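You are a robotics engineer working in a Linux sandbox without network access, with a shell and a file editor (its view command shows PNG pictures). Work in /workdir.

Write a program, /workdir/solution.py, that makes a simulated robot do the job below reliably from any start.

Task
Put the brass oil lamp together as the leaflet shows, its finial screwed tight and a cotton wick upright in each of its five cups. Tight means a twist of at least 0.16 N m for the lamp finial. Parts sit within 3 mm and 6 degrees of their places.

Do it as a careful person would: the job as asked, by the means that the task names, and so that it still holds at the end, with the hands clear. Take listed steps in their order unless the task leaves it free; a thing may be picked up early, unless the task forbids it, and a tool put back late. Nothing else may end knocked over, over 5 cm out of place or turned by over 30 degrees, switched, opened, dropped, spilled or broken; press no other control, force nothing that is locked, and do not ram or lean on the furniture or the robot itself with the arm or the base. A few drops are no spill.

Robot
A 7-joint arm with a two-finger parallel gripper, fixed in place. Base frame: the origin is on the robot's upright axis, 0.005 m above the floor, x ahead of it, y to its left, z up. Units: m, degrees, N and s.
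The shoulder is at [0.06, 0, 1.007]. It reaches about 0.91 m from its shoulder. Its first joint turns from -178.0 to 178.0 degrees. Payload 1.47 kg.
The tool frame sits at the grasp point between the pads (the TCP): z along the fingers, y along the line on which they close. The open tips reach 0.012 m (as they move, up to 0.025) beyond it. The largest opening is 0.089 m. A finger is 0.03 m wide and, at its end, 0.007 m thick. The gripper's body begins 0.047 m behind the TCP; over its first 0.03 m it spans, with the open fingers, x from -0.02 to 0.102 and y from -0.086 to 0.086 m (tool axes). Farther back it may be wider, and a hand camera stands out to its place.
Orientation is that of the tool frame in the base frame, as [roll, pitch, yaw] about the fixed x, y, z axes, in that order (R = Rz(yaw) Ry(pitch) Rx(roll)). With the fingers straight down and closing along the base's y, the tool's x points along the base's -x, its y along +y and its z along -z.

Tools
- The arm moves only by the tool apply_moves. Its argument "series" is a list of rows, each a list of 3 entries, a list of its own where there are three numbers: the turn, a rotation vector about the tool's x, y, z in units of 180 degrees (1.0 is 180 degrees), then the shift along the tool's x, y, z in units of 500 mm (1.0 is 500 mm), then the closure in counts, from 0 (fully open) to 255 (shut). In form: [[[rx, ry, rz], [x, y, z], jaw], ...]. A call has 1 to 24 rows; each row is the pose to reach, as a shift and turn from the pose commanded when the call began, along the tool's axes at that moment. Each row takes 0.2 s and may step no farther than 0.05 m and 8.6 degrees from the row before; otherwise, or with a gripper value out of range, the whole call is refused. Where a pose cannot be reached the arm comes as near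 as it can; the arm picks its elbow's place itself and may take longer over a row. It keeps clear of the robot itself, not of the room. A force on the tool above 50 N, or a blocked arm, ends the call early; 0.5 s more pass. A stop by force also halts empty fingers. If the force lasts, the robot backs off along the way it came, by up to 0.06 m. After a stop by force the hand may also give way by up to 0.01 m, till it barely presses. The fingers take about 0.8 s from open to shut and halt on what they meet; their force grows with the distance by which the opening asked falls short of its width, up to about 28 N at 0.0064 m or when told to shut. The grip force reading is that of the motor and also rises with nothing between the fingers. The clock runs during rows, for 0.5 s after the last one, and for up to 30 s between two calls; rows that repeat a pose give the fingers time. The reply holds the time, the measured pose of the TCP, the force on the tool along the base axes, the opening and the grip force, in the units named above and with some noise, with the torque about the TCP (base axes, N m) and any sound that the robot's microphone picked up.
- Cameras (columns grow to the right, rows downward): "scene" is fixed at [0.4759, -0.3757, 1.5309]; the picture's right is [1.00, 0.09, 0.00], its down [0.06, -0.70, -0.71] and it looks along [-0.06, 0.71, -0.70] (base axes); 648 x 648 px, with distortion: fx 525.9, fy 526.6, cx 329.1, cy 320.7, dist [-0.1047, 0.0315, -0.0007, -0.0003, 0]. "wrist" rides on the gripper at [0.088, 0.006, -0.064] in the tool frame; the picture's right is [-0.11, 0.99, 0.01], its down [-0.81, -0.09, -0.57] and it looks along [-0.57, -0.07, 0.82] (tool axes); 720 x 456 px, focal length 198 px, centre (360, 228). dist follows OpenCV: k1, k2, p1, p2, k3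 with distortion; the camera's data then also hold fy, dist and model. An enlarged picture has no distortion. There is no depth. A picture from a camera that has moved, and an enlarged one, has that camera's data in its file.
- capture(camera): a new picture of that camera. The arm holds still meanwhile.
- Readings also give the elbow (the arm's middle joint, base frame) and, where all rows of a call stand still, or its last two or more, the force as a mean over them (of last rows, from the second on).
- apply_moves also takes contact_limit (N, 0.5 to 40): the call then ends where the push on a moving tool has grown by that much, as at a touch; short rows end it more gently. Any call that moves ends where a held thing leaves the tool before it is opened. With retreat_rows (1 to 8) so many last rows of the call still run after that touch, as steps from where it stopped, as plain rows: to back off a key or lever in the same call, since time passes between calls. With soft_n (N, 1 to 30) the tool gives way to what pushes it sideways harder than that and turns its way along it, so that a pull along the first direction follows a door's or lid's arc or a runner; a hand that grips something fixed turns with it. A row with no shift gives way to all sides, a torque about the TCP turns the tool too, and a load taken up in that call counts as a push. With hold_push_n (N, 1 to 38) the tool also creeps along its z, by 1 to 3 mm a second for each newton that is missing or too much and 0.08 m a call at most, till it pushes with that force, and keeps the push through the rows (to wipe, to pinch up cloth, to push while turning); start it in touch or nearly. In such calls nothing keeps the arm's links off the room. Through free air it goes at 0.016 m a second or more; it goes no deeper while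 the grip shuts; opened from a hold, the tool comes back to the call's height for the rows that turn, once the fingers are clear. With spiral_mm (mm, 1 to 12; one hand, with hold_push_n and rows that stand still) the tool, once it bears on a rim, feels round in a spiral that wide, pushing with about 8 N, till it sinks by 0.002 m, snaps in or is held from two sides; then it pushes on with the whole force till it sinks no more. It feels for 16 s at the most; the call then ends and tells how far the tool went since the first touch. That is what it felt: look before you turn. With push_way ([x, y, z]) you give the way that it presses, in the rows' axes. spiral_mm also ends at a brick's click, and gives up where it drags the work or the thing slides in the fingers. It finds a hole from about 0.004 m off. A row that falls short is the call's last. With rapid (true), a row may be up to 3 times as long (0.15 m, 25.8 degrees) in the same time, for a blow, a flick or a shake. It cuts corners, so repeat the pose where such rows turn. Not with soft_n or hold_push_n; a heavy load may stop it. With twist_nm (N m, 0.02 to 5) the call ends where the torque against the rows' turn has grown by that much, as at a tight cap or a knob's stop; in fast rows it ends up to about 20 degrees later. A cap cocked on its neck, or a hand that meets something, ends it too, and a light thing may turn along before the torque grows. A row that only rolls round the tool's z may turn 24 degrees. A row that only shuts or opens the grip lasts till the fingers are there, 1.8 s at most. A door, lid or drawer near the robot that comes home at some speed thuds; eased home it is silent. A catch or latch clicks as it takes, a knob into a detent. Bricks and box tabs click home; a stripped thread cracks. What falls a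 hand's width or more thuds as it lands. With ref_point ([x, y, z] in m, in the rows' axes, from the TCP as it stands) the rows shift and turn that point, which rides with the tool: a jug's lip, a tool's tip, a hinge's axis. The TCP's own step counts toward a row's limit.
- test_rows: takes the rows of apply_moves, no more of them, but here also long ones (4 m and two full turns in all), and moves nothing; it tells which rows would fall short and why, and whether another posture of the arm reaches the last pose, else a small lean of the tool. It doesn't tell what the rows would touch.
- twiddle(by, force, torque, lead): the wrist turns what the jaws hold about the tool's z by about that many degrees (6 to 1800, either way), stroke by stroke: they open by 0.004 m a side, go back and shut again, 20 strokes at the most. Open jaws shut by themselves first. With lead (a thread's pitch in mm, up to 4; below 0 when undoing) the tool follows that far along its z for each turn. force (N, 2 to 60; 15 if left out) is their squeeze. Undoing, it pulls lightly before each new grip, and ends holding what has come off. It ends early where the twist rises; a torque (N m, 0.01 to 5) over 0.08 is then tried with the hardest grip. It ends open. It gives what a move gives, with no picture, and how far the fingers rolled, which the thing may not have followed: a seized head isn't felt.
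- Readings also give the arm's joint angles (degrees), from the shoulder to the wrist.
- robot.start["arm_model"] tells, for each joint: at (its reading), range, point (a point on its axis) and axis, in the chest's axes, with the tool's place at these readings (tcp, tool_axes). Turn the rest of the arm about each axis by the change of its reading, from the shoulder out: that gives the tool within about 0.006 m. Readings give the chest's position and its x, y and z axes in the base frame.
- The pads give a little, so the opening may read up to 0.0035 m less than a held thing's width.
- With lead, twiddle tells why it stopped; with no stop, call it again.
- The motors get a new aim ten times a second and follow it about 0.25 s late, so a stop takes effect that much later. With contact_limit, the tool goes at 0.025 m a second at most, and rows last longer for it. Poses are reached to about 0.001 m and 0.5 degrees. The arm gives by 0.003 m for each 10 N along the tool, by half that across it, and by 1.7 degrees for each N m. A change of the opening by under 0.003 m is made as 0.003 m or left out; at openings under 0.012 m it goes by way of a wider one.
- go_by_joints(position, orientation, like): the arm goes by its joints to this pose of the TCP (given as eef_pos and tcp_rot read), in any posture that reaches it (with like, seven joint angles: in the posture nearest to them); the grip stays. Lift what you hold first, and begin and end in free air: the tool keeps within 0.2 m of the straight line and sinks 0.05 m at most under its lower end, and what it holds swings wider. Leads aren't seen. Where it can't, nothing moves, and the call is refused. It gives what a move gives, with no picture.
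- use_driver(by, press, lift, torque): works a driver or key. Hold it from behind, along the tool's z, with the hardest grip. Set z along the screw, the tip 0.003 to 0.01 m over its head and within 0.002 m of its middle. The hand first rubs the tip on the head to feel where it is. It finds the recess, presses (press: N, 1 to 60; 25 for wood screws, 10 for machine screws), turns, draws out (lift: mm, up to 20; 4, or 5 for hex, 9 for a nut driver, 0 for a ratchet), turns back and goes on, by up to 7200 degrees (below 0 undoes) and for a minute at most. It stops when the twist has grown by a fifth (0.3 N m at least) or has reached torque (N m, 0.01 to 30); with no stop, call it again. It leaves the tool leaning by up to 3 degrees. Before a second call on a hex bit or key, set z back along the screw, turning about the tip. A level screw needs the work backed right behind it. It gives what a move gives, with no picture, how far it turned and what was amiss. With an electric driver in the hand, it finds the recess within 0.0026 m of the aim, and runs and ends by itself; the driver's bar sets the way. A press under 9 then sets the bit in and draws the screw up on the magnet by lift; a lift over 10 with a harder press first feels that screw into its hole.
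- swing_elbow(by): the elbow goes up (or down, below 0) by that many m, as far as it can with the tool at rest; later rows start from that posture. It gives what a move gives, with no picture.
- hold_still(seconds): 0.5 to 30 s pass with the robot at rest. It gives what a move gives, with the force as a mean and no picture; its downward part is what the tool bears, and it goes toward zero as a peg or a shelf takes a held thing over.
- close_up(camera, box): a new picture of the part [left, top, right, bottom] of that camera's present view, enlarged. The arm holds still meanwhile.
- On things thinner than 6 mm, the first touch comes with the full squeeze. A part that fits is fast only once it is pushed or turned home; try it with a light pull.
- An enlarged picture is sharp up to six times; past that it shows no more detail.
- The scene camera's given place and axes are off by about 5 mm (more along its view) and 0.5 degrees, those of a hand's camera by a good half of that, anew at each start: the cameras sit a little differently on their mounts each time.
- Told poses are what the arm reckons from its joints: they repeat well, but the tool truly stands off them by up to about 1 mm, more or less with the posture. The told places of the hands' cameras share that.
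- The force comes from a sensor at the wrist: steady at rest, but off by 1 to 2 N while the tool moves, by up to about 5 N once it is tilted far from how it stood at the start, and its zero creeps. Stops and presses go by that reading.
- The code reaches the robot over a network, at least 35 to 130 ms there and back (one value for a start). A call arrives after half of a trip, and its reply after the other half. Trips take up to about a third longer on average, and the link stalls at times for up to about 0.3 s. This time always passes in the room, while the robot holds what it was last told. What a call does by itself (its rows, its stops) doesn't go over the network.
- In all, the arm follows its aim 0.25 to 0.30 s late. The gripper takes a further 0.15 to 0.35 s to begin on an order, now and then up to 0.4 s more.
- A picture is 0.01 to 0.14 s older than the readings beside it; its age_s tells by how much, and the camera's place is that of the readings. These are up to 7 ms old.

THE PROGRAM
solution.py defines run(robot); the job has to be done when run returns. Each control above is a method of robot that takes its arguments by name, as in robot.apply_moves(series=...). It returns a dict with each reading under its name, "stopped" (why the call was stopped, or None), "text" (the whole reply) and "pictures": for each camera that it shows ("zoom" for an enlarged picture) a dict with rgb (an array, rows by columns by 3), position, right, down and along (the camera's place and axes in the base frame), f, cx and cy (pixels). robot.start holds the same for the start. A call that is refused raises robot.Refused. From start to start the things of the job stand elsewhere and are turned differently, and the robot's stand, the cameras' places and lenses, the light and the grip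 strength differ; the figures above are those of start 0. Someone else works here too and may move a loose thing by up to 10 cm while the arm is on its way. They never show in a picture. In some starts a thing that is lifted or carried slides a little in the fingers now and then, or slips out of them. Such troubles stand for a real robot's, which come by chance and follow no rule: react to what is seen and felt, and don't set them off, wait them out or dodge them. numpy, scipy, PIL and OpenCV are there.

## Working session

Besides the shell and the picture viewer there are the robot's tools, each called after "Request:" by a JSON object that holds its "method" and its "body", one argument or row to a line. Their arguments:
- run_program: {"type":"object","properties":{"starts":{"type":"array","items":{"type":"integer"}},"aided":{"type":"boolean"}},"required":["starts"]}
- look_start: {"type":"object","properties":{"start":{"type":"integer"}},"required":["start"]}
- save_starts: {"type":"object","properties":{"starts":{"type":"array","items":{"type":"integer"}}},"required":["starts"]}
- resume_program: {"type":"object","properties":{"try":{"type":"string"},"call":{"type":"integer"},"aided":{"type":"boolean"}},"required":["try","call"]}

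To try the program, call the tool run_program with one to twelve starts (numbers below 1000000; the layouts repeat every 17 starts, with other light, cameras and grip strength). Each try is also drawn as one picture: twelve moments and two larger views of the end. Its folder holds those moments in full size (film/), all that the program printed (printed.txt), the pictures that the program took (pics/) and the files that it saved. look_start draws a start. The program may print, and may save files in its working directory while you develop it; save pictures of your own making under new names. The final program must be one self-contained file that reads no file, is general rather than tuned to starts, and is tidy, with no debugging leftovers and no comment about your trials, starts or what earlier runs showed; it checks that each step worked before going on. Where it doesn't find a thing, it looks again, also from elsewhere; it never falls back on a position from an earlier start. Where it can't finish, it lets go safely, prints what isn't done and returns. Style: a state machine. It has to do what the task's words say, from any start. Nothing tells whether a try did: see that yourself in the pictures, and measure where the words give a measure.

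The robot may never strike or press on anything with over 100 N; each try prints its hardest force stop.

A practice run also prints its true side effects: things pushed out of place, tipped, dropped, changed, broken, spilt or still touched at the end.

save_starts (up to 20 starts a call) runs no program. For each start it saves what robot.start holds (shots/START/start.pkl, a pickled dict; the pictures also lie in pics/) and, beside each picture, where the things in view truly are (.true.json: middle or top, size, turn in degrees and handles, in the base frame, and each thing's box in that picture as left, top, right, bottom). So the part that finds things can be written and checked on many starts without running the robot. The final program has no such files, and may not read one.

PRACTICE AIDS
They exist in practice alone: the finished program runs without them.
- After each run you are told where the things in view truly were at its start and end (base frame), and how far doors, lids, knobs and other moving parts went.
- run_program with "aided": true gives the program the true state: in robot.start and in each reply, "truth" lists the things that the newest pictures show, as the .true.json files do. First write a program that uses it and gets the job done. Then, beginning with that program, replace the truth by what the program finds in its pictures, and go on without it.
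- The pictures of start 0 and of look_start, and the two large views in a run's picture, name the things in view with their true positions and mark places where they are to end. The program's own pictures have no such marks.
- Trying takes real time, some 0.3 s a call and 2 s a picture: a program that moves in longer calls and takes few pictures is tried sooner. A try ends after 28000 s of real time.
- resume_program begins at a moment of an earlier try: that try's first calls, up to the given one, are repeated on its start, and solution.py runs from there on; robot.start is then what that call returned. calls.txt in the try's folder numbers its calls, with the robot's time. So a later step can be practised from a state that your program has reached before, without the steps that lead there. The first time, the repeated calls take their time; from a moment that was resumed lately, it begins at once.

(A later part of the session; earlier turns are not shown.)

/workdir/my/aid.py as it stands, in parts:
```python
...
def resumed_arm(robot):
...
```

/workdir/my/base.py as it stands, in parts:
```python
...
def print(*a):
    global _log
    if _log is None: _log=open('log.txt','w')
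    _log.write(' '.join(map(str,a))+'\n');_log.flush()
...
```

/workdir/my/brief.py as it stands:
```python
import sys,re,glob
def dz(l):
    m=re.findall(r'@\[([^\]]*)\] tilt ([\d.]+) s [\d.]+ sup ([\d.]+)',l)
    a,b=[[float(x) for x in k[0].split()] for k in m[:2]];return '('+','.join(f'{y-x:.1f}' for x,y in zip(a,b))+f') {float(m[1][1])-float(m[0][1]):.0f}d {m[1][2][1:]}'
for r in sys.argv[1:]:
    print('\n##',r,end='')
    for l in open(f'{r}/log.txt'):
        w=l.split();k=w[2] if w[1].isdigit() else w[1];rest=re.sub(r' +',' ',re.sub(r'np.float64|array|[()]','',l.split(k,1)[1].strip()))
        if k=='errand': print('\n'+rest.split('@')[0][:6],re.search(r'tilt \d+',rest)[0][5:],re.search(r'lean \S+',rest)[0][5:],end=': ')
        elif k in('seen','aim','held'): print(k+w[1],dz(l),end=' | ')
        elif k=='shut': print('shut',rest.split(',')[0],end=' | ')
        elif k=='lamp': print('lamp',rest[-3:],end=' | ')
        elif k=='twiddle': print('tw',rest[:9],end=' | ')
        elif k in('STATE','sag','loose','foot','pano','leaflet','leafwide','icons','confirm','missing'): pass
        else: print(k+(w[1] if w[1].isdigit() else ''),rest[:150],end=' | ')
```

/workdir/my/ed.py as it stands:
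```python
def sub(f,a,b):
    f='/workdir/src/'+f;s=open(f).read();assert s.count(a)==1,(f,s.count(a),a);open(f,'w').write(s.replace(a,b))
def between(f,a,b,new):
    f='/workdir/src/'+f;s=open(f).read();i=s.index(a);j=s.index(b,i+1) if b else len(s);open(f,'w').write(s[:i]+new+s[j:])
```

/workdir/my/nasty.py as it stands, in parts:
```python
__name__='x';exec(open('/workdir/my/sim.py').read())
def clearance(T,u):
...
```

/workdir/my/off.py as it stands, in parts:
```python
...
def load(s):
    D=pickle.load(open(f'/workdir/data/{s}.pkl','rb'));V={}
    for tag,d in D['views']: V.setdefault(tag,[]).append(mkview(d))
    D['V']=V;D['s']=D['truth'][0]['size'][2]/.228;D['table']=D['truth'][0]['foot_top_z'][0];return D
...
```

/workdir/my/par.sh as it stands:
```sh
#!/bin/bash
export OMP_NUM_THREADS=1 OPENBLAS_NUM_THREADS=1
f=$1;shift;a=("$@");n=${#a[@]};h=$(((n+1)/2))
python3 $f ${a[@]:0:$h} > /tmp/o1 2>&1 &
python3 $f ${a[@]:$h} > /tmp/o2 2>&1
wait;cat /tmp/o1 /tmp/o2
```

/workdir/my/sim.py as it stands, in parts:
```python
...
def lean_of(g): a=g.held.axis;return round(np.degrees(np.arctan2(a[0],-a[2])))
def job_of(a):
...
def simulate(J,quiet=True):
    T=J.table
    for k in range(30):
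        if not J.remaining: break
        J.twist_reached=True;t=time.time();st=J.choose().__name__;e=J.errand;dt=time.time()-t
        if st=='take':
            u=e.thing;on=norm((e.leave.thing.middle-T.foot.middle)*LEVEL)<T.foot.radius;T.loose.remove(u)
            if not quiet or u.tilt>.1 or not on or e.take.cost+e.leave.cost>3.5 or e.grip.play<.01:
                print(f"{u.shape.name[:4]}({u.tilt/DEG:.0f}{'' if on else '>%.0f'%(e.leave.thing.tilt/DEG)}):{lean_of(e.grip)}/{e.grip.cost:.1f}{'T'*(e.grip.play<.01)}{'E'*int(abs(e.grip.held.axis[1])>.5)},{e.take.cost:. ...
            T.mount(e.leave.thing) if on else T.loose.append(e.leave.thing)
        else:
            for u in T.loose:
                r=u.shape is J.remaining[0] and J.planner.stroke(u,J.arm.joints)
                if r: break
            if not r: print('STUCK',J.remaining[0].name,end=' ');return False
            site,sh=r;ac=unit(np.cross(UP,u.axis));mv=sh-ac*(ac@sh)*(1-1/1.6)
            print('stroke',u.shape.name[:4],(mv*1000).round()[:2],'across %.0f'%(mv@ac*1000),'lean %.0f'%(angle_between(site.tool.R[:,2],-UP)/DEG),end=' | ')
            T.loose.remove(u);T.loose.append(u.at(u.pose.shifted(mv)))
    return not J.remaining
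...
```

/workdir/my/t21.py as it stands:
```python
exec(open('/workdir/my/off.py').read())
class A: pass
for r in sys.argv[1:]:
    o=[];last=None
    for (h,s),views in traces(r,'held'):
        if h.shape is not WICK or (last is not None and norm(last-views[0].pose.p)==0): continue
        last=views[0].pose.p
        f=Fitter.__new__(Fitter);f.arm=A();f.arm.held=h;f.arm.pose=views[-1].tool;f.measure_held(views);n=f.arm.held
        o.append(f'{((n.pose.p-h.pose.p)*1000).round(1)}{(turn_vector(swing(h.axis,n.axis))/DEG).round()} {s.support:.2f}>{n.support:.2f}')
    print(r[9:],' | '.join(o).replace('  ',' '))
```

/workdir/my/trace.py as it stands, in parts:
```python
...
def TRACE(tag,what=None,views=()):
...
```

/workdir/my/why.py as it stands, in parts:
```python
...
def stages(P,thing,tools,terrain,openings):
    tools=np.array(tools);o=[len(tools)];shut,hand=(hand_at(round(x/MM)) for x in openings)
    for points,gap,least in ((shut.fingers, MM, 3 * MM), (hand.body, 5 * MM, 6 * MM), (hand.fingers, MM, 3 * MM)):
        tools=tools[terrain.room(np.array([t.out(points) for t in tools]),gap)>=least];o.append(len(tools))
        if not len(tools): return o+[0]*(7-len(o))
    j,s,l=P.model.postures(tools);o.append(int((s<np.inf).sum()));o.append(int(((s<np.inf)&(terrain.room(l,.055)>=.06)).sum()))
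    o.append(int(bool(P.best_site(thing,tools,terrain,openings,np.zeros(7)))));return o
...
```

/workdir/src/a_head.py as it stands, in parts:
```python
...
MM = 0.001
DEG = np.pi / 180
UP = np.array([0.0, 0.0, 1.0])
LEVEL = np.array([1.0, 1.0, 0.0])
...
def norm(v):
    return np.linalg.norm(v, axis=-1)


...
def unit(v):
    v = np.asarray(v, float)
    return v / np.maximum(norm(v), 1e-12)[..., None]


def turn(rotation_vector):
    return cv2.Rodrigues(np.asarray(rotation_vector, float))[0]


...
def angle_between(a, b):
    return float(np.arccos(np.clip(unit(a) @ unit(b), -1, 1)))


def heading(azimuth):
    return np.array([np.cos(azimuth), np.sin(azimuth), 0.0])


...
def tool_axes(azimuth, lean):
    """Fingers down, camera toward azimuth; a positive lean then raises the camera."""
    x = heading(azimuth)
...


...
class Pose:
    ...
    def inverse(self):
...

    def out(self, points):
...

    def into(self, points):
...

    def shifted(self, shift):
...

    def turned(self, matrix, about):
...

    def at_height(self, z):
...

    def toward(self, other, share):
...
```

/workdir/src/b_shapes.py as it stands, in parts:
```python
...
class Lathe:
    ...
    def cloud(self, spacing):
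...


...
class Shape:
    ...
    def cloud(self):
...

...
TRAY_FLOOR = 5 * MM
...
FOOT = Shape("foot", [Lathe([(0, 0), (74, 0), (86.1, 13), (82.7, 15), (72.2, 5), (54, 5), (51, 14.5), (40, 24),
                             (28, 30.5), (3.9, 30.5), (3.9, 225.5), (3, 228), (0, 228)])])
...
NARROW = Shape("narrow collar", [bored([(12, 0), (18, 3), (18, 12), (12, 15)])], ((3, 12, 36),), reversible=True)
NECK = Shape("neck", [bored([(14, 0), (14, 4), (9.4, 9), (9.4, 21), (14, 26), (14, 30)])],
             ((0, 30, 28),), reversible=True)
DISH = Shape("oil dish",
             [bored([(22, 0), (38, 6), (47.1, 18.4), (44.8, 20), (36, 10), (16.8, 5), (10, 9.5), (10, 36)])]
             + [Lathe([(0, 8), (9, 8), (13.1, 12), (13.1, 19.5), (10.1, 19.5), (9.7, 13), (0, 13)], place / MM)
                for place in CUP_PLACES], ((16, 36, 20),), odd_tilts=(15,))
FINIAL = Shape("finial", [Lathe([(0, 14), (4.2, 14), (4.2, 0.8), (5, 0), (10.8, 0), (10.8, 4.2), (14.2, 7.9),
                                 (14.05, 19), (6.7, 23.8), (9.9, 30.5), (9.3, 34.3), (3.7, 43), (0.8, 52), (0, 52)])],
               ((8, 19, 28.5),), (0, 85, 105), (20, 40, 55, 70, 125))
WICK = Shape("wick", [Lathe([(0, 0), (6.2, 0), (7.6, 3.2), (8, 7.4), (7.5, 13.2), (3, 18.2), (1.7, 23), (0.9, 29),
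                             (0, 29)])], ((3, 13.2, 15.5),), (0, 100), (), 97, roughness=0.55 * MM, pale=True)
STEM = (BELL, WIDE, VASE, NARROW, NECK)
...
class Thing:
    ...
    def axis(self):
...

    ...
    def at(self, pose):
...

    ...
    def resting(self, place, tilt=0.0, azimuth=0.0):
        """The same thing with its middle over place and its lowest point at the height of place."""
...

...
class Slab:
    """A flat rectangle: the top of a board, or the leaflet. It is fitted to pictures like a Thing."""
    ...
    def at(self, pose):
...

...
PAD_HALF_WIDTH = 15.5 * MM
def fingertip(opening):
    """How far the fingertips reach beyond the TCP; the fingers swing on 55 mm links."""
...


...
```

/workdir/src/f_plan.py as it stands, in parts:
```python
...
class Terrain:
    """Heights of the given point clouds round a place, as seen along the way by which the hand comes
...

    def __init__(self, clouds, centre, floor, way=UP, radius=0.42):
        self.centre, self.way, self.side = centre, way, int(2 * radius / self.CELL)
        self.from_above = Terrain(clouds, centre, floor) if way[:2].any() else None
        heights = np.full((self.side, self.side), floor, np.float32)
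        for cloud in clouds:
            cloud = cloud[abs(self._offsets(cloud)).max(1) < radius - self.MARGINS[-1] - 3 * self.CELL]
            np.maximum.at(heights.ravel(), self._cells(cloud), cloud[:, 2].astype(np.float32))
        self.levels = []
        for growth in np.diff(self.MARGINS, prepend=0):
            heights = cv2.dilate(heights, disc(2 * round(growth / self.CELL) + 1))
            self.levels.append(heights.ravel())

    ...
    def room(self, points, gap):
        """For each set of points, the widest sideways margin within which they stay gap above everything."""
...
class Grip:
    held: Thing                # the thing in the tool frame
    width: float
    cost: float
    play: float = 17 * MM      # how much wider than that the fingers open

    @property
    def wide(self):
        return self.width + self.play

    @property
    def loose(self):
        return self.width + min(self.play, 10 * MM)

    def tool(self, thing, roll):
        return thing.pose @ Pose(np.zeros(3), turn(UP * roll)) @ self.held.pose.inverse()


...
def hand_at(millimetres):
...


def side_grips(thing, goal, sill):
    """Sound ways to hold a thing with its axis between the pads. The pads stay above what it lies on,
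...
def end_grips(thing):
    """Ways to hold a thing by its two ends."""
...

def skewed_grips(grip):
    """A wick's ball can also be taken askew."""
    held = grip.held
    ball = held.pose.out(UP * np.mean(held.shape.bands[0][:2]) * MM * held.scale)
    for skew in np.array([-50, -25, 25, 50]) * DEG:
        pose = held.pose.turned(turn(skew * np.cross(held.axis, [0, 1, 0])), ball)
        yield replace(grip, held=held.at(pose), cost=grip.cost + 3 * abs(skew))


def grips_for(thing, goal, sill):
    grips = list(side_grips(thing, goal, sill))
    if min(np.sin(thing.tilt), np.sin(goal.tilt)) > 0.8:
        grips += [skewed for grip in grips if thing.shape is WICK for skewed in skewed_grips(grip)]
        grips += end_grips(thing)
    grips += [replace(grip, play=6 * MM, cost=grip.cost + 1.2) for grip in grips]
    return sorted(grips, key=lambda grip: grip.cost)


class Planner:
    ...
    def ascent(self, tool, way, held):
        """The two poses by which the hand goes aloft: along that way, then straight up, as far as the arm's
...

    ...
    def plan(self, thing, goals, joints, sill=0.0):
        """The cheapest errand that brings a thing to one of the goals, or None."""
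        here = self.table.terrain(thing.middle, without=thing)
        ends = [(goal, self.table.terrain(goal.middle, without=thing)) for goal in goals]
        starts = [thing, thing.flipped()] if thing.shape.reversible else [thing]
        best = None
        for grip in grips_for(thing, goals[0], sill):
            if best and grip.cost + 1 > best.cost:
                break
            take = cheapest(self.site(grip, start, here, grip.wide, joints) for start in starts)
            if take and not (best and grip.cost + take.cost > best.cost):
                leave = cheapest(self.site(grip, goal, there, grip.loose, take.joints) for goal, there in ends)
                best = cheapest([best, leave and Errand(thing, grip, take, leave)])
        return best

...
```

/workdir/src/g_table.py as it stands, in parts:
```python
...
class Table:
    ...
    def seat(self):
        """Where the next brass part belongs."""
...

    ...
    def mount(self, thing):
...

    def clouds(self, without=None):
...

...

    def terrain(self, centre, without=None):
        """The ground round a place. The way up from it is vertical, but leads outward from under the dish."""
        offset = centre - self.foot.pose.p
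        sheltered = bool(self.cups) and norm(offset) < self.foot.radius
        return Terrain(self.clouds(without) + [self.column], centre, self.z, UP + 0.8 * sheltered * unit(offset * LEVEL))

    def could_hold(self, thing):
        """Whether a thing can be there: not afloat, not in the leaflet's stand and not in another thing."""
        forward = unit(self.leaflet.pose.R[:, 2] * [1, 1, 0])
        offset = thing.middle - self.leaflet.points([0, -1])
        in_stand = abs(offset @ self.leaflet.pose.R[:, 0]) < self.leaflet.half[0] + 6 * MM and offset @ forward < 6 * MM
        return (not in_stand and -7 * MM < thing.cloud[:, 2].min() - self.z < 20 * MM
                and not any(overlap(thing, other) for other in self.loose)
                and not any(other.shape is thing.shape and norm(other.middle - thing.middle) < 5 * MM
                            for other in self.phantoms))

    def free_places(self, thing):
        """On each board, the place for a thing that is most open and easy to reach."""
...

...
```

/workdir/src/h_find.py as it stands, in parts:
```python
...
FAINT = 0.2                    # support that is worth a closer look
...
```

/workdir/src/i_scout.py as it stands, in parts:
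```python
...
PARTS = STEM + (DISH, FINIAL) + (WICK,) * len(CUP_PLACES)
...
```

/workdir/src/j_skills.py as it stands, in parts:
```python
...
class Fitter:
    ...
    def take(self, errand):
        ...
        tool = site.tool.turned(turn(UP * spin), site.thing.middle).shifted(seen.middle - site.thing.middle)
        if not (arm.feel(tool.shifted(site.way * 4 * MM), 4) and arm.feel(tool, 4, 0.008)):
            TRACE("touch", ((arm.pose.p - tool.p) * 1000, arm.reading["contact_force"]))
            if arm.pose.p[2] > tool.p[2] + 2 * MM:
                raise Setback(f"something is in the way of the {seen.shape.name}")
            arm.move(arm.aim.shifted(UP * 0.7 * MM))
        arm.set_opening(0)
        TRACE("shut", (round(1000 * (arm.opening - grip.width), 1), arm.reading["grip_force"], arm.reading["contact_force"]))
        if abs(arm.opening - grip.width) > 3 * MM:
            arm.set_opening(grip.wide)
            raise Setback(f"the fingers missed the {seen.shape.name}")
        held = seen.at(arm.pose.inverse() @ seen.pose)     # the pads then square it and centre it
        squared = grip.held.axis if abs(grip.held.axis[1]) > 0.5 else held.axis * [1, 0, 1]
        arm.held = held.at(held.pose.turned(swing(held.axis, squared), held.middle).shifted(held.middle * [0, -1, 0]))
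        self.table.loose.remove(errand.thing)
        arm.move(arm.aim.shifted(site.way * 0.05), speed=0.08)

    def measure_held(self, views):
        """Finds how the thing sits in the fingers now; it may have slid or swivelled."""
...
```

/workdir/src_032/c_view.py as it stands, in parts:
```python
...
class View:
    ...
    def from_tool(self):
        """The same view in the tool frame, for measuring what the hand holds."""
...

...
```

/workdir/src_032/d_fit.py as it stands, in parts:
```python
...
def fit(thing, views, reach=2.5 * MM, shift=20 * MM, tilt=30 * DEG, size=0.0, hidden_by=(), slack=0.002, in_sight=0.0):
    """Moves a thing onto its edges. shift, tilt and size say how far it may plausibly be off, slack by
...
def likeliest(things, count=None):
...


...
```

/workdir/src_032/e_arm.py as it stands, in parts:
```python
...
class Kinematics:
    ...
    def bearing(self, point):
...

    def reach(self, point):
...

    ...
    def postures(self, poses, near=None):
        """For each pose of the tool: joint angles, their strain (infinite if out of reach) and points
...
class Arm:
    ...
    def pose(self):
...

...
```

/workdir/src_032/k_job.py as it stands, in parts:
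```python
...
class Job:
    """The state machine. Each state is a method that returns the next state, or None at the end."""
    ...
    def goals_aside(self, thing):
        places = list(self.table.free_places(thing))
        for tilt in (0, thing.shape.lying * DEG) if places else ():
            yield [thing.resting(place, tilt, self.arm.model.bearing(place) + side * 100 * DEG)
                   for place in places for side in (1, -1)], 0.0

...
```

View /tmp/a.jpg

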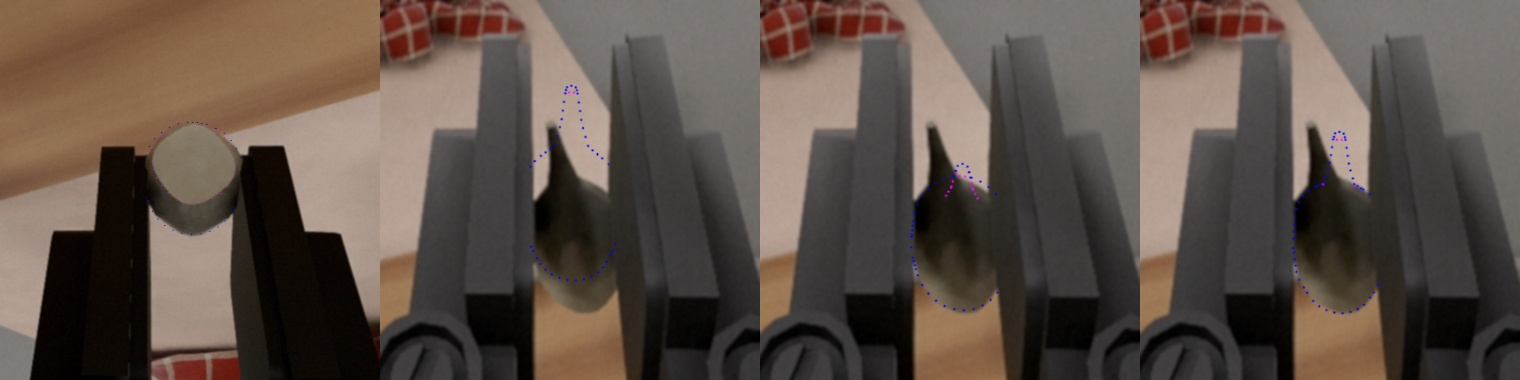

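```bash
cd /workdir && python3 - <<'E'
exec(open('/workdir/my/ed.py').read())
F='j_skills.py'
between(F,'    def measure_held','    def vantages','''    def measure_held(self, views):
        """Finds how the thing sits in the fingers now; it may have slid, swivelled or, if it is a wick, tipped."""
        held, views = self.arm.held, [view.from_tool() for view in views]
        tips = (0, -12, 12) if held.shape is WICK else (0,)
        leeway = dict(reach=3 * MM, shift=1.5 * MM, tilt=np.radians([1 + max(tips), 10, 1 + max(tips)]))
        seen = fit(held, views, **leeway)
        TRACE("held", [held, seen], views)
        if seen.support < 0.75 * held.support:
            turns = [turn([0, swivel * DEG, 0]) @ turn(tip * DEG * np.cross(held.axis, [0, 1, 0]))
                     for swivel in range(-30, 31, 15) for tip in tips]
            poses = [held.pose.turned(R, UP * 0.02).shifted(-slide * MM * self.arm.pose.R[2])
                     for R in turns for slide in range(0, 13, 4)]
            moved = likeliest(fit(held.at(pose), views, **leeway) for pose in poses)
            TRACE("held", [held, moved], views)
            seen = moved if moved.support > 1.15 * seen.support else seen
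        if seen.support > FAINT:
            self.arm.held = seen

''')
E
bash my/par.sh my/t21.py 032_start{46,55}
cat > my/t22.py <<'E'
__name__='x';exec(open('/workdir/my/sim.py').read())
def settle(T,u):
    h,r=None,None
    prof=np.array([(28,30.5),(40,24),(51,14.5),(54,5),(72.2,5),(82.7,15),(86,13),(86.2,0)])*MM*T.scale
    gap=(u.cloud[:,2]-T.z-np.interp(norm((u.cloud-T.foot.pose.p)[:,:2]),*prof.T)).min()
    return u.at(u.pose.shifted(-UP*gap))
for a in sys.argv[1:]:
    rng=np.random.default_rng(int(a));J=job_of(str(int(a)%17));T=J.table;T.loose=[]
    sh=[WICK,WICK,WICK,FINIAL,NECK,NARROW][int(a)//100]
    for s in PARTS[:PARTS.index(sh)]: T.mount(Thing(s,Pose(T.seat.p,turn(UP*rng.uniform(0,2))),T.scale))
    az,yaw=rng.uniform(0,2*np.pi,2);c=[]
    for r in np.arange(50,84,1.5)*MM*T.scale:
        for tilt in np.radians([0,10,20,30,-10,-20,-30] if int(a)%4==0 or sh is NARROW else range(60,106,5)):
            u=settle(T,Thing(sh,Pose(UP),T.scale).resting(T.foot.pose.p+r*heading(az),tilt,az+yaw));hh,rr=sh.silhouette;c.append((u.pose.out(UP*np.average(hh,weights=rr**2))[2],len(c),u))
    u=min(c)[2];T.loose.append(u);J.order=J.order[:len(T.mounted)+1]
    print(a,'az %.0f yaw %.0f'%(((az-J.arm.model.bearing(T.foot.middle))/DEG+180)%360-180,(yaw/DEG+180)%360-180),end=': ');simulate(J);print(flush=True)
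E
timeout 500 bash my/par.sh my/t22.py $(seq 0 19)
```

```text
46 [ 0.3 -0.6 1. ][ 6. -2. -0.] 0.49>0.81 | [ 0.1 -0.3 -0. ][3. 1. 2.] 0.56>0.59 | [ 0. -0.2 -0.1][2. 0. 1.] 0.52>0.56 | [ 0. -0.1 0.6][ 2. -1. 0.] 0.78>0.76 | [-0.2 0.3 0.7][ 0. -4. -0.] 0.83>0.82 | [0.4 0.3 1.3][ 0. -2. -0.] 0.78>0.78 | [0.3 0.1 0.7][ 1. -2. 0.] 0.76>0.76 | [0.4 0.2 0.7][ 1. -1. 0.] 0.79>0.79
55 [-0.3 0.1 -0.2][-0. 2. -0.] 0.73>0.75 | [-1.2 2.4 -3.7][ 2.  5. -12.] 0.19>0.75 | [ 0.6 0.4 -0.3][-1. 1. 1.] 0.76>0.79 | [-0.2 0. -0.2][-0. -0. 0.] 0.82>0.82 | [-0.1 0.1 -0.2][-0. 0. -0.] 0.82>0.82 | [-0.5 0.2 -0.4][-0. -1. 0.] 0.78>0.77
0 az -151 yaw -164: wick(0):-50/2.6,3.7,0.6 1s | 
1 az 96 yaw -162: STUCK wick 
2 az 13 yaw 99: STUCK wick 
3 az 4 yaw -96: STUCK wick 
4 az 62 yaw -46: 
5 az -42 yaw 18: STUCK wick 
6 az 71 yaw -115: stroke wick [-0.  8.] across 8 lean 42 | STUCK wick 
7 az -67 yaw -73: STUCK wick 
8 az 94 yaw 39: 
9 az -81 yaw 10: stroke wick [ 5. 15.] across 16 lean 42 | STUCK wick 
10 az -57 yaw 153: STUCK wick 
11 az 66 yaw -19: stroke wick [-4.  7.] across 8 lean 49 | STUCK wick 
12 az -4 yaw -37: 
13 az -50 yaw -32: STUCK wick 
14 az -92 yaw 168: STUCK wick 
15 az 118 yaw 165: stroke wick [-8. -3.] across -8 lean 49 | STUCK wick 
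16 az -98 yaw 16: 
17 az 166 yaw -95: STUCK wick 
18 az 157 yaw 171: stroke wick [-9. 27.] across 28 lean 35 | stroke wick [-3.  8.] across 8 lean 42 | STUCK wick 
19 az -173 yaw 112: STUCK wick 
```

```bash
cd /workdir && cat > my/t23.py <<'E'
import sys;AA=sys.argv[1:];sys.argv=sys.argv[:1]
exec(open('/workdir/my/why.py').read().split('ims=[]')[0])
sys.argv+=AA
exec(open('/workdir/my/t22.py').read().replace("simulate(J);print(flush=True)","""P=J.planner;te=T.terrain(u.middle,without=u);print(u.tilt/DEG,norm((u.middle-T.foot.middle)[:2]))
    goals,sill=list(J.goals_aside(u))[-1];GG=grips_for(u,goals[0],sill);R=[(stages(P,u,[g.tool(u,r) for r in P.ROLLS],te,(g.width,g.wide))[1:],lean_of(g),round(np.degrees(np.arcsin(g.held.axis[1]))),(g.held.pose.out(UP*.008)*1000).round().tolist(),g.play) for g in GG]
    print(len(GG),np.sum([r[0] for r in R],0),[r for r in R if r[0][0]][:6])"""))
E
python3 my/t23.py 5 2 13 14
```

```text
5 az -42 yaw 18: 85.0 0.06889473684210527
324 [18  2  0  0  0  0] [([1, 1, 0, 0, 0, 0], -30, 25, [-12.0, -0.0, 20.0], 0.017), ([2, 0, 0, 0, 0, 0], -110, 25, [10.0, -0.0, 21.0], 0.017), ([2, 0, 0, 0, 0, 0], 110, -25, [-10.0, 0.0, 21.0], 0.017), ([2, 0, 0, 0, 0, 0], -120, 25, [10.0, -0.0, 21.0], 0.017), ([2, 0, 0, 0, 0, 0], 120, -25, [-10.0, 0.0, 22.0], 0.017), ([1, 1, 0, 0, 0, 0], -30, 25, [-12.0, -0.0, 20.0], 0.006)]
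2 az 13 yaw 99: 95.0 0.05598903508771926
394 [0 0 0 0 0 0] []
13 az -50 yaw -32: 85.0 0.06978947368421053
324 [12  0  0  0  0  0] [([1, 0, 0, 0, 0, 0], -110, -25, [10.0, 0.0, 21.0], 0.017), ([1, 0, 0, 0, 0, 0], 110, 25, [-10.0, -0.0, 21.0], 0.017), ([2, 0, 0, 0, 0, 0], -120, -25, [10.0, 0.0, 21.0], 0.017), ([2, 0, 0, 0, 0, 0], 120, 25, [-10.0, -0.0, 21.0], 0.017), ([1, 0, 0, 0, 0, 0], -110, -25, [10.0, 0.0, 21.0], 0.006), ([1, 0, 0, 0, 0, 0], 110, 25, [-10.0, -0.0, 21.0], 0.006)]
14 az -92 yaw 168: 75.0 0.062357456140350875
314 [4 2 0 0 0 0] [([1, 0, 0, 0, 0, 0], -140, 0, [12.0, 0.0, 20.0], 0.017), ([1, 1, 0, 0, 0, 0], 140, 0, [-12.0, 0.0, 20.0], 0.017), ([1, 0, 0, 0, 0, 0], -140, 0, [12.0, 0.0, 20.0], 0.006), ([1, 1, 0, 0, 0, 0], 140, 0, [-12.0, 0.0, 20.0], 0.006)]
```

```bash
cd /workdir && python3 - <<'E'
exec(open('/workdir/my/ed.py').read())
F='f_plan.py'
between(F,'def skewed_grips','    grips += [replace(grip, play','''def tray_grips(wick, foot):
    """Ways to take a wick by its ball, however it lies, with the pads' corners closing along the foot's tray."""
    low, high, width = np.array(WICK.bands[0]) * MM * wick.scale
    ball = wick.pose.out(UP * (low + high) / 2)
    out = unit((ball - foot.pose.p) * LEVEL)
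    for side, lean, aside in itertools.product((1, -1), np.arange(25, 60, 10) * DEG, np.arange(-4, 4) * MM):
        R = tool_axes(np.arctan2(side * out[1], side * out[0]), -side * lean)
        corner = Pose(ball + aside * out, R).at_height(foot.pose.p[2] + TRAY_FLOOR * foot.scale + 1.2 * MM)
        tool = corner.shifted(-R @ [side * PAD_HALF_WIDTH, 0, fingertip(width)])
        x, _, z = corner.into(ball)
        inset = min(-side * x, -z)
        if inset > MM:
            yield Grip(wick.at(tool.inverse() @ wick.pose), width, 1 + 8 * MM / inset, doubt=wick.height - width)


def grips_for(thing, goal, sill, foot):
    grips = list(side_grips(thing, goal, sill))
    if min(np.sin(thing.tilt), np.sin(goal.tilt)) > 0.8:
        grips += end_grips(thing)
    if thing.shape is WICK and np.sin(goal.tilt) > 0.8 and norm(thing.middle - foot.pose.p) < foot.radius:
        grips += tray_grips(thing, foot)
''')
sub(F,"grips_for(thing, goals[0], sill):","grips_for(thing, goals[0], sill, self.table.foot):")
sub(F,'''the fingers open

''','''the fingers open
    doubt: float = 3 * MM      # how much wider than that the thing may turn out

''')
F='j_skills.py'
sub(F,'''        if abs(arm.opening - grip.width) > 3 * MM:
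''','''        if not -3 * MM < arm.opening - grip.width < grip.doubt:
            self.table.phantoms += [errand.thing] * (arm.opening < 3 * MM)
''')
E
sed -i 's/grips_for(u,goals\[0\],sill)/grips_for(u,goals[0],sill,T.foot)/' my/why.py my/t23.py
sed -i "s/{'E'\*int/{'D'*int(e.grip.doubt>.004)}{'E'*int/" my/sim.py
timeout 550 bash my/par.sh my/t22.py $(seq 0 19) $(seq 300 305) $(seq 400 405) $(seq 500 505)
```

```text
0 az -151 yaw -164: wick(0):-50/2.6,3.7,0.6 1s | 
1 az 96 yaw -162: wick(75>97):119/3.7TD,4.0,1.3 1s | wick(97):100/2.4,0.6,2.2 0s | 
2 az 13 yaw 99: STUCK wick 
3 az 4 yaw -96: STUCK wick 
4 az 62 yaw -46: 
5 az -42 yaw 18: STUCK wick 
6 az 71 yaw -115: wick(95>97):155/3.0DE,3.5,3.5n 1s | wick(97):100/2.4,0.6,2.3 1s | 
7 az -67 yaw -73: wick(95>97):59/7.8DE,2.6,0.4 1s | wick(97):100/2.5,0.6,1.9 1s | 
8 az 94 yaw 39: 
9 az -81 yaw 10: wick(85>97):-30/2.6D,3.6,2.6 1s | wick(97):100/2.3,0.9,2.1 0s | 
10 az -57 yaw 153: STUCK wick 
11 az 66 yaw -19: stroke wick [-4.  7.] across 8 lean 49 | STUCK wick 
12 az -4 yaw -37: 
13 az -50 yaw -32: STUCK wick 
14 az -92 yaw 168: STUCK wick 
15 az 118 yaw 165: stroke wick [-8. -3.] across -8 lean 49 | STUCK wick 
16 az -98 yaw 16: 
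17 az 166 yaw -95: STUCK wick 
18 az 157 yaw 171: stroke wick [-9. 27.] across 28 lean 35 | stroke wick [-3.  8.] across 8 lean 42 | STUCK wick 
19 az -173 yaw 112: STUCK wick 
300 az -169 yaw -110: STUCK finial 
301 az -10 yaw 15: stroke fini [-12.  10.] across 16 lean 21 | fini(70):40/1.4,2.2,1.5 1s | 
302 az -157 yaw -105: stroke fini [-4. -7.] across 8 lean 49 | stroke fini [-14. -24.] across 28 lean 49 | fini(105):-50/2.8T,4.2n,1.5 1s | 
303 az 167 yaw -58: STUCK finial 
304 az 50 yaw 2: fini(20):-20/1.3,1.4,0.8 1s | 
305 az -69 yaw -174: fini(80>90):-100/2.0,1.5,0.4 1s | fini(90):-60/1.5,1.3,1.5 1s | 
400 az 69 yaw 56: neck(30):-40/1.9,1.2,1.0 1s | 
401 az -32 yaw -146: neck(105):50/2.2,1.4,2.2 1s | 
402 az -29 yaw 11: neck(75):70/1.3,1.5,2.9 1s | 
403 az 176 yaw 113: neck(105):-40/3.4T,4.8,1.2 1s | 
404 az 96 yaw 136: neck(20):-50/1.1,1.9,1.2 1s | 
405 az -132 yaw 175: neck(105):70/2.4,2.7,2.8 2s | 
500 az 146 yaw 168: narr(30):-60/2.6,2.1,1.1 1s | 
501 az 161 yaw -50: STUCK narrow collar 
502 az 116 yaw 179: narr(30):-60/1.6,1.5,0.9 1s | 
503 az -175 yaw -36: STUCK narrow collar 
504 az -83 yaw -34: narr(30):70/2.8,3.9,2.9 1s | 
505 az -46 yaw -79: 
```

```bash
cd /workdir && cat > my/t23.py <<'E'
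import sys;AA=sys.argv[1:];sys.argv=sys.argv[:1]
exec(open('/workdir/my/why.py').read().split('ims=[]')[0])
sys.argv+=AA
exec(open('/workdir/my/t22.py').read().replace("simulate(J);print(flush=True)","""P=J.planner;te=T.terrain(u.middle,without=u);print(round(u.tilt/DEG),'ball r %.1f'%(norm((u.pose.out(UP*.008*T.scale)-T.foot.middle)[:2])/T.scale*1000),'reach %.2f'%J.arm.model.reach(T.foot.middle),end=' ')
    goals,sill=list(J.goals_aside(u))[-1];GG=[g for g in grips_for(u,goals[0],sill,T.foot) if g.doubt>.004 or sh is not WICK];R=[(stages(P,u,[g.tool(u,r) for r in P.ROLLS],te,(g.width,g.wide))[1:],round(g.cost,1)) for g in GG]
    print(len(GG),np.sum([r[0] for r in R],0),[r for r in R if r[0][2]][:2])"""))
E
python3 my/t23.py 2 3 5 10 11 13 14 15 17 18 19 300 303 501 503
```

```text
2 az 13 yaw 99: 95 ball r 61.8 reach 0.43 104 [56  0  0  0  0  0] []
3 az 4 yaw -96: 95 ball r 61.5 reach 0.46 112 [52  0  0  0  0  0] []
5 az -42 yaw 18: 85 ball r 61.9 reach 0.46 116 [44 32 28 28 28  0] [([1, 1, 1, 1, 1, 0], np.float64(2.7)), ([1, 1, 1, 1, 1, 0], np.float64(2.7))]
10 az -57 yaw 153: 75 ball r 64.7 reach 0.35 116 [44  8  6  6  6  6] [([1, 1, 1, 1, 1, 1], np.float64(2.9)), ([1, 1, 1, 1, 1, 1], np.float64(3.2))]
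11 az 66 yaw -19: 85 ball r 61.9 reach 0.39 112 [28  8  5  5  5  5] [([1, 1, 1, 1, 1, 1], np.float64(2.8)), ([1, 1, 1, 1, 1, 1], np.float64(3.2))]
13 az -50 yaw -32: 85 ball r 62.6 reach 0.59 116 [48 12 11  0  0  0] [([1, 1, 1, 0, 0, 0], np.float64(2.6)), ([1, 1, 1, 0, 0, 0], np.float64(2.9))]
14 az -92 yaw 168: 75 ball r 66.7 reach 0.36 120 [32 10  4  4  4  4] [([1, 1, 1, 1, 1, 1], np.float64(3.7)), ([1, 1, 1, 1, 1, 1], np.float64(3.9))]
15 az 118 yaw 165: 75 ball r 66.6 reach 0.37 116 [28 12  6  6  6  0] [([1, 1, 1, 1, 1, 0], np.float64(3.3)), ([1, 1, 1, 1, 1, 0], np.float64(3.3))]
17 az 166 yaw -95: 95 ball r 61.4 reach 0.47 116 [88 10  7  0  0  0] [([3, 1, 1, 0, 0, 0], np.float64(4.2)), ([3, 1, 1, 0, 0, 0], np.float64(4.2))]
18 az 157 yaw 171: 75 ball r 66.7 reach 0.46 120 [36 18 13 13 13  0] [([1, 1, 1, 1, 1, 0], np.float64(2.7)), ([1, 1, 1, 1, 1, 0], np.float64(3.0))]
19 az -173 yaw 112: 95 ball r 61.7 reach 0.43 104 [28  0  0  0  0  0] []
300 az -169 yaw -110: 10 ball r 64.0 reach 0.39 80 [0 0 0 0 0 0] []
303 az 167 yaw -58: 85 ball r 63.4 reach 0.36 254 [0 0 0 0 0 0] []
501 az 161 yaw -50: 30 ball r 67.8 reach 0.38 134 [4 4 4 4 4 0] [([1, 1, 1, 1, 1, 0], np.float64(3.3)), ([1, 1, 1, 1, 1, 0], np.float64(3.3))]
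503 az -175 yaw -36: 30 ball r 69.3 reach 0.35 132 [0 0 0 0 0 0] []
```

```bash
cd /workdir && cat > /tmp/w.py <<'E'
import sys;AA=sys.argv[1:];sys.argv=sys.argv[:1]
exec(open('/workdir/my/why.py').read().split('ims=[]')[0])
sys.argv+=AA
def dbg(J,u):
    T,P=J.table,J.planner;te=T.terrain(u.middle,without=u);goals,sill=list(J.goals_aside(u))[-1];n=0;seen=set()
    for g in grips_for(u,goals[0],sill,T.foot):
      for r in P.ROLLS[:1] if u.pale else P.ROLLS:
        t=g.tool(u,r)
        if stages(P,u,[t],te,(g.width,g.wide))[5] and tuple(t.R[2].round(1)) not in seen:
            seen.add(tuple(t.R[2].round(1)))
            po,top=P.ascent(t,te.way,g.held);hand=hand_at(round(g.wide/MM));j=P.model.postures([t])[0];print('\n lean',round(angle_between(t.R[:,2],-UP)/DEG),end=' ')
            for p in (t,po,po.toward(top,.5),top):
                j,s,l=P.model.postures([p],j);print(np.degrees(j[0][[1,3,4,5,6]]).round().astype(int),'%.1f'%s[0],int(1000*te.from_above.room(l,.055)[0]),int(1000*te.from_above.room(np.vstack([p.out(hand.fingers),p.out(hand.body),u.cloud+p.p-t.p]),.01)),end=' | ')
    print()
exec(open('/workdir/my/t22.py').read().replace("simulate(J);print(flush=True)","dbg(J,u)"))
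E
python3 /tmp/w.py 5 15 18 501
```

```text
5 az -42 yaw 18: 
 lean 45 [55 70 20 96 20] 0.0 60 0 | [ 62  45  19 113  26] 0.5 60 24 | [ 47  53  19 120  26] 0.1 60 9 | [ 41  44  22 135  32] 0.6 60 60 | 
 lean 45 [  55   70   20   96 -160] 2.7 60 0 | [  62   45   19  113 -154] 2.7 60 24 | [  47   53   19  120 -154] 2.3 60 9 | [  41   44   22  135 -148] 2.3 60 60 | 
 lean 55 [  69   49   23  112 -156] 2.7 60 0 | [  64   45   21  121 -156] 3.0 60 3 | [  49   53   23  128 -154] 2.3 60 0 | [  43   45   28  141 -144] 2.1 60 60 | 
15 az 118 yaw 165: 
 lean 45 [ 38 129 123 -51 -18] 2.6 60 0 | [ 29 125 134 -60 -28] 3.0 60 24 | [ 15 122 138 -72 -42] 3.2 60 39 | [-23 133 -41  91 116] 0.4 60 60 | 
 lean 55 [ 46 126 119 -59 -10] 2.5 60 0 | [ 36 123 130 -67 -22] 2.9 60 39 | [ 21 122 133 -77 -34] 3.0 60 39 | [-19 133 -47  97 126] 0.7 60 60 | 
18 az 157 yaw 171: 
 lean 45 [   6  156 -124   31  -24] 2.9 60 0 | [   3  172   60  -41 -166] inf 60 24 | [-15 151 117 -48 116] 3.7 60 24 | [-23 132 132 -60  86] 3.0 60 60 | 
 lean 55 [ 39 159  51 -66  18] 4.2 60 0 | [  -9  160 -138   33 -166] inf 60 24 | [-11 160 102 -55 -40] 4.8 60 24 | [-24 142 118 -63 -76] 2.5 60 60 | 
501 az 161 yaw -50: 
 lean 12 Traceback (most recent call last):
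  File "/tmp/w.py", line 15, in <module>
    exec(open('/workdir/my/t22.py').read().replace("simulate(J);print(flush=True)","dbg(J,u)"))
    ~~~~^^^^^^^^^^^^^^^^^^^^^^^^^^^^^^^^^^^^^^^^^^^^^^^^^^^^^^^^^^^^^^^^^^^^^^^^^^^^^^^^^^^^^^^
  File "<string>", line 16, in <module>
  File "/tmp/w.py", line 13, in dbg
    j,s,l=P.model.postures([p],j);print(np.degrees(j[0][[1,3,4,5,6]]).round().astype(int),'%.1f'%s[0],int(1000*te.from_above.room(l,.055)[0]),int(1000*te.from_above.room(np.vstack([p.out(hand.fingers),p.out(hand.body),u.cloud+p.p-t.p]),.01)),end=' | ')
                                                                                                               ^^^^^^^^^^^^^^^^^^
AttributeError: 'NoneType' object has no attribute 'room'
```

```bash
cd /workdir && python3 - <<'E'
exec(open('/workdir/my/ed.py').read())
F='k_job.py'
sub(F,'''        places = list(self.table.free_places(thing))
        for tilt in (0, thing.shape.lying * DEG) if places else ():
            yield [thing.resting(place, tilt, self.arm.model.bearing(place) + side * 100 * DEG)
''','''        places, lying = list(self.table.free_places(thing)), thing.shape.lying * DEG
        for tilt, fall in ((0, 0), (lying, 0), (lying, 3 * MM)) if places else ():
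            yield [thing.resting(place + UP * fall, tilt, self.arm.model.bearing(place) + side * 100 * DEG)
''')
E
timeout 550 bash my/par.sh my/t22.py 10 11 14 21 22 23 25 26 27 29; grep -n "STATE" runs/032_start42/log.txt | sed -n '50,75p'; awk '$2>1020 && $2<1050' runs/032_start42/calls.txt | tail -32 | tr '\n' ';'
```

```text
10 az -57 yaw 153: wick(75>97):129/2.9D,5.5,1.3 2s | wick(97):100/2.5,0.5,2.4 1s | 
11 az 66 yaw -19: wick(85>97):-30/2.8D,4.3,1.9 2s | wick(97):100/2.6,1.0,2.2 1s | 
14 az -92 yaw 168: wick(75>97):120/3.7TD,5.3,1.1 2s | wick(97):100/2.4,0.5,2.9 0s | 
21 az 39 yaw -15: stroke wick [ 12. -25.] across -28 lean 42 | STUCK wick 
22 az -117 yaw 19: wick(85>97):-40/3.0D,3.9,1.8 2s | wick(97):100/2.4,0.5,1.9 1s | 
23 az 30 yaw -102: stroke wick [3. 7.] across 8 lean 42 | STUCK wick 
25 az -117 yaw 44: wick(95>97):52/5.8TDE,3.1,0.5 2s | wick(97):100/2.6,0.6,2.4 1s | 
26 az 9 yaw -160: STUCK wick 
27 az 71 yaw 106: wick(95>97):159/5.9TDE,4.5,0.6 1s | wick(97):100/2.5,0.6,2.4 1s | 
29 az 91 yaw 8: wick(85>97):-30/2.7D,4.4,3.2 1s | wick(97):100/2.4,1.0,2.5 0s | 
213:[1296s]  STATE ('deliver', 858.8, 312)
215:[1300s]  STATE ('recover', 862.9, 312)
216:[1301s]  STATE ('inspect', 864.3, 312)
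225:[1313s]  STATE ('choose', 872.0, 312)
226:[1313s]  STATE ('search', 872.0, 312)
232:[1387s]  STATE ('choose', 905.9, 331)
234:[1388s]  STATE ('take', 905.9, 331)
237:[1407s]  STATE ('deliver', 936.9, 331)
241:[1429s]  STATE ('inspect', 957.3, 331)
250:[1442s]  STATE ('choose', 965.0, 331)
252:[1442s]  STATE ('take', 965.0, 331)
255:[1457s]  STATE ('deliver', 983.1, 331)
259:[1477s]  STATE ('inspect', 1002.6, 331)
268:[1490s]  STATE ('choose', 1011.2, 331)
269:[1490s]  STATE ('search', 1011.2, 331)
280:[1683s]  STATE ('recover', 1112.1, 334)
281:[1683s]  STATE ('inspect', 1112.1, 334)
290:[1704s]  STATE ('choose', 1136.4, 334)
291:[1704s]  STATE ('search', 1136.4, 334)
297:[1791s]  STATE ('choose', 1180.7, 334)
299:[1792s]  STATE ('take', 1180.7, 334)
303:[1810s]  STATE ('recover', 1208.9, 334)
304:[1810s]  STATE ('inspect', 1209.8, 334)
313:[1823s]  STATE ('choose', 1219.1, 334)
314:[1823s]  STATE ('search', 1219.1, 334)
324:[2001s]  STATE ('choose', 1318.2, 334)
810 1027.9 s close_up;811 1028.0 s close_up;812 1028.1 s close_up;813 1030.0 s go_by_joints;814 1031.1 s hold_still;815 1031.1 s close_up;816 1031.2 s close_up;817 1031.3 s close_up;818 1031.4 s close_up;819 1031.4 s close_up;820 1031.5 s close_up;821 1031.6 s close_up;822 1031.7 s close_up;823 1031.8 s close_up;824 1031.8 s close_up;825 1031.9 s close_up;826 1032.0 s close_up;827 1045.4 s go_by_joints;828 1046.5 s hold_still;829 1046.5 s close_up;830 1046.6 s close_up;831 1046.7 s close_up;832 1046.8 s close_up;833 1046.8 s close_up;834 1046.9 s close_up;835 1047.0 s close_up;836 1047.1 s close_up;837 1047.1 s close_up;838 1047.2 s close_up;839 1047.3 s close_up;840 1047.4 s close_up;841 1049.3 s go_by_joints;
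```

```bash
cd /workdir && python3 - <<'E'
exec(open('/workdir/my/ed.py').read())
F='f_plan.py'
sub(F,"way=UP, radius=0.42","way=UP, from_above=None, radius=0.42")
sub(F,"Terrain(clouds, centre, floor) if way[:2].any() else None","from_above       # where a slanted way turns upward, this terrain takes over")
between('g_table.py','    def terrain(','    def could_hold','''    def terrain(self, centre, without=None):
        """The ground round a place. The way up from it is vertical, but leads outward from under the dish."""
        terrain, offset = Terrain(self.clouds(without) + [self.column], centre, self.z), centre - self.foot.pose.p
        if not self.cups or norm(offset) > self.foot.radius:
            return terrain
        return Terrain([thing.cloud for thing in self.lamp + self.loose if thing is not without],
                       centre, self.z, UP + 0.8 * unit(offset * LEVEL), terrain)

''')
E
timeout 550 bash my/par.sh my/t22.py 2 3 21 23 26 19 17 13
cat > my/res.py <<'E'
exec(open('/workdir/my/aid.py').read())
SH={x.name:x for x in STEM+(DISH,FINIAL,WICK,FOOT)}
def un(t):
    if isinstance(t,list): return [un(x) for x in t]
    return Thing(SH[t[1]],Pose(t[2],t[3]),t[4],t[5]) if t[0]=='T' else Slab(Pose(t[1],t[2]),*t[3:])
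def resumed_job(robot,path):
    arm=resumed_arm(robot);global Arm;A=Arm;Arm=lambda r:arm;J=Job(robot);Arm=A
    d=pickle.load(open('/workdir/runs/'+path,'rb'));arm.mount_error=Pose(*d['err'])
    for k in('foot','loose','mounted','boards','leaflet'): setattr(J.table,k,un(d[k]))
    J.twist_reached=len(J.table.mounted)>7;J.get_bearings=J.choose
    return J
E
cat my/res.py > /tmp/x.py; cat >> /tmp/x.py <<'E'
def run(robot): resumed_job(robot,'032_start42/state11.pkl').run()
E
bash my/build.sh /tmp/x.py; awk '$2>1010 && $2<1012' runs/032_start42/calls.txt | tail -2; python3 -c "
import pickle;d=pickle.load(open('runs/032_start42/state11.pkl','rb'));print(len(d['loose']))"
```

```text
2 az 13 yaw 99: STUCK wick 
3 az 4 yaw -96: STUCK wick 
21 az 39 yaw -15: stroke wick [ 12. -25.] across -28 lean 42 | STUCK wick 
23 az 30 yaw -102: stroke wick [3. 7.] across 8 lean 42 | STUCK wick 
26 az 9 yaw -160: STUCK wick 
19 az -173 yaw 112: STUCK wick 
17 az 166 yaw -95: STUCK wick 
13 az -50 yaw -32: STUCK wick 
769 1011.4 s close_up
770 1011.5 s close_up
0
```

Request:
{"method": "resume_program", "body": {
  "try": "032_start42",
  "call": 770
}}

```text
start 42: the program ran to its end; ended at 1677 s after 819 calls; force stops 0; side effects: none; picture: runs/033_start42/film.png
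truly, at the start (base frame, m): lamp foot middle [0.351, 0.243, 0.846], turned 31.0 degrees; lamp bell middle [0.126, 0.325, 0.768], turned -50.0 degrees; wide lamp collar middle [0.171, 0.375, 0.759], turned 36.0 degrees; lamp vase middle [0.296, 0.52, 0.777], turned -141.0 degrees; narrow lamp collar middle [0.113, 0.559, 0.759], turned 108.0 degrees; lamp neck middle [0.219, 0.582, 0.766], turned 6.0 degrees; lamp oil dish middle [0.605, 0.223, 0.769], turned -85.0 degrees; cotton wick middle [0.512, 0.326, 0.753], turned 97.0 degrees; cotton wick middle [0.512, 0.005, 0.765], turned -85.0 degrees; cotton wick middle [0.595, 0.063, 0.765], turned -169.0 degrees; cotton wick middle [0.461, 0.019, 0.753], turned 128.0 degrees; cotton wick middle [0.504, 0.042, 0.765], turned -67.0 degrees; lamp finial middle [0.084, 0.501, 0.765], turned -19.0 degrees; oil lamp leaflet middle [0.554, 0.564, 0.87], turned -52.0 degrees; lamp wick board middle [0.576, 0.133, 0.745], turned -39.0 degrees; lamp stem board middle [0.147, 0.486, 0.745], turned -51.0 degrees
truly, at the end (base frame, m): lamp foot middle [0.351, 0.243, 0.846], turned 31.0 degrees; lamp bell middle [0.351, 0.243, 0.783], turned -85.0 degrees; wide lamp collar middle [0.351, 0.243, 0.806], turned 27.0 degrees; lamp vase middle [0.351, 0.242, 0.839], turned -150.0 degrees; narrow lamp collar middle [0.351, 0.243, 0.872], turned 70.0 degrees; lamp neck middle [0.351, 0.243, 0.893], turned -8.0 degrees; lamp oil dish middle [0.353, 0.248, 0.924], turned -24.0 degrees; cotton wick middle [0.312, 0.277, 0.934], turned 99.0 degrees; cotton wick middle [0.373, 0.292, 0.934], turned -19.0 degrees; cotton wick middle [0.306, 0.216, 0.934], turned -143.0 degrees; cotton wick middle [0.343, 0.175, 0.752], turned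 27.0 degrees; cotton wick middle [0.404, 0.237, 0.934], turned 4.0 degrees; lamp finial middle [0.351, 0.243, 0.965], turned 134.0 degrees
Setback: go_by_joints was refused: it found no way there; nothing moved.
Setback: the wick can't be gripped.
Setback: go_by_joints was refused: it found no way there; nothing moved.
Setback: go_by_joints was refused: it found no way there; nothing moved.
Setback: the wick can't be gripped.
Setback: go_by_joints was refused: it found no way there; nothing moved.
Setback: go_by_joints was refused: it found no way there; nothing moved.
Not done: the wick isn't in its place.
```

```bash
cd /workdir && python3 my/t23.py 2 3 21 23 26 | cut -c1-200;  python3 /tmp/w.py 21 23 26 | cut -c1-200; python3 my/brief.py runs/033*
```

```text
2 az 13 yaw 99: 95 ball r 61.8 reach 0.43 104 [56 26 14  6  6  0] [([1, 1, 1, 0, 0, 0], np.float64(2.9)), ([2, 2, 2, 0, 0, 0], np.float64(3.1))]
3 az 4 yaw -96: 95 ball r 61.5 reach 0.46 112 [52 20 15  8  6  0] [([1, 1, 1, 1, 0, 0], np.float64(3.2)), ([1, 1, 1, 0, 0, 0], np.float64(3.3))]
21 az 39 yaw -15: 85 ball r 61.8 reach 0.40 112 [24 12  8  8  8  3] [([1, 1, 1, 1, 1, 0], np.float64(2.8)), ([1, 1, 1, 1, 1, 0], np.float64(3.2))]
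23 az 30 yaw -102: 95 ball r 60.7 reach 0.50 116 [44 22 18  0  0  0] [([1, 1, 1, 0, 0, 0], np.float64(2.6)), ([1, 1, 1, 0, 0, 0], np.float64(2.7))]
26 az 9 yaw -160: 75 ball r 66.4 reach 0.45 120 [40 32 22  5  0  0] [([1, 1, 1, 0, 0, 0], np.float64(2.6)), ([1, 1, 1, 0, 0, 0], np.float64(2.6))]
21 az 39 yaw -15: 
 lean 55 [ 55  76 -20 101 162] 2.9 60 0 | [ 63  49 -21 120 156] 2.6 60 6 | [ 50  54 -23 127 152] 2.2 60 15 | [ 45  47 -27 139 146] 2.1 60 60 | 
 lean 45 [ 45  89 -18  88 -18] 0.0 60 0 | [ 50  68 -17 104 -22] 0.0 60 24 | [ 42  64 -18 116 -24] 0.0 60 24 | [ 42  47 -21 132 -30] 0.5 60 60 | 
23 az 30 yaw -102: 
26 az 9 yaw -160: 

## runs/033_start42lamp .68 | 
wick 85 -29: seen4 (-0.3,0.5,-0.1) -0d .93 | shut 3.1 | refused [-21., 7., -4., 112., -85., -28., 4.], [ -18., 54., -0., 42., 50., 139., -126.] | SETBACK go_by_joints was refused: it found no way there; nothing moved | held5 (0.2,-0.3,0.3) 2d .12 | held6 (-6.3,-2.7,5.0) -4d .37 | lamp .68 | lamp .69 | SETBACK the wick can't be gripped | lamp .69 | lamp .68 | 
wick 79 -25: seen17 (-0.7,0.2,-0.1) -0d .92 | shut 0.1 | refused [-21., -5., -6., 126., -83., -29., 5.], [ -25., 19., -0., 98., 61., 103., -130.] | SETBACK go_by_joints was refused: it found no way there; nothing moved | held18 (0.0,-0.6,0.3) 0d .78 | lamp .68 | lamp .68 | 
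wick 78 -24: seen24 (-0.4,0.5,-0.1) 0d .91 | shut -0.2 | refused [-21., -5., -6., 126., -82., -29., 6.], [ -25., 18., -0., 100., 63., 102., -126.] | SETBACK go_by_joints was refused: it found no way there; nothing moved | held25 (-0.2,-0.2,-0.1) 0d .80 | lamp .68 | lamp .68 | SETBACK the wick can't be gripped | lamp .69 | lamp .68 | 
wick 78 -23: seen36 (-0.6,0.2,-0.1) -0d .90 | shut -0.2 | refused [-21., -4., -6., 125., -82., -29., 5.], [ -26., 17., -0., 102., 64., 101., -126.] | SETBACK go_by_joints was refused: it found no way there; nothing moved | held37 (0.1,-0.1,0.5) 1d .80 | lamp .68 | lamp .68 | 
wick 77 -22: seen43 (-0.4,0.1,-0.1) -0d .92 | shut -0.2 | refused [-21., -5., -6., 126., -81., -29., 5.], [ -26., 17., -0., 104., 65., 100., -126.] | SETBACK go_by_joints was refused: it found no way there; nothing moved | held44 (-0.1,-0.1,0.3) 1d .80 | 
```

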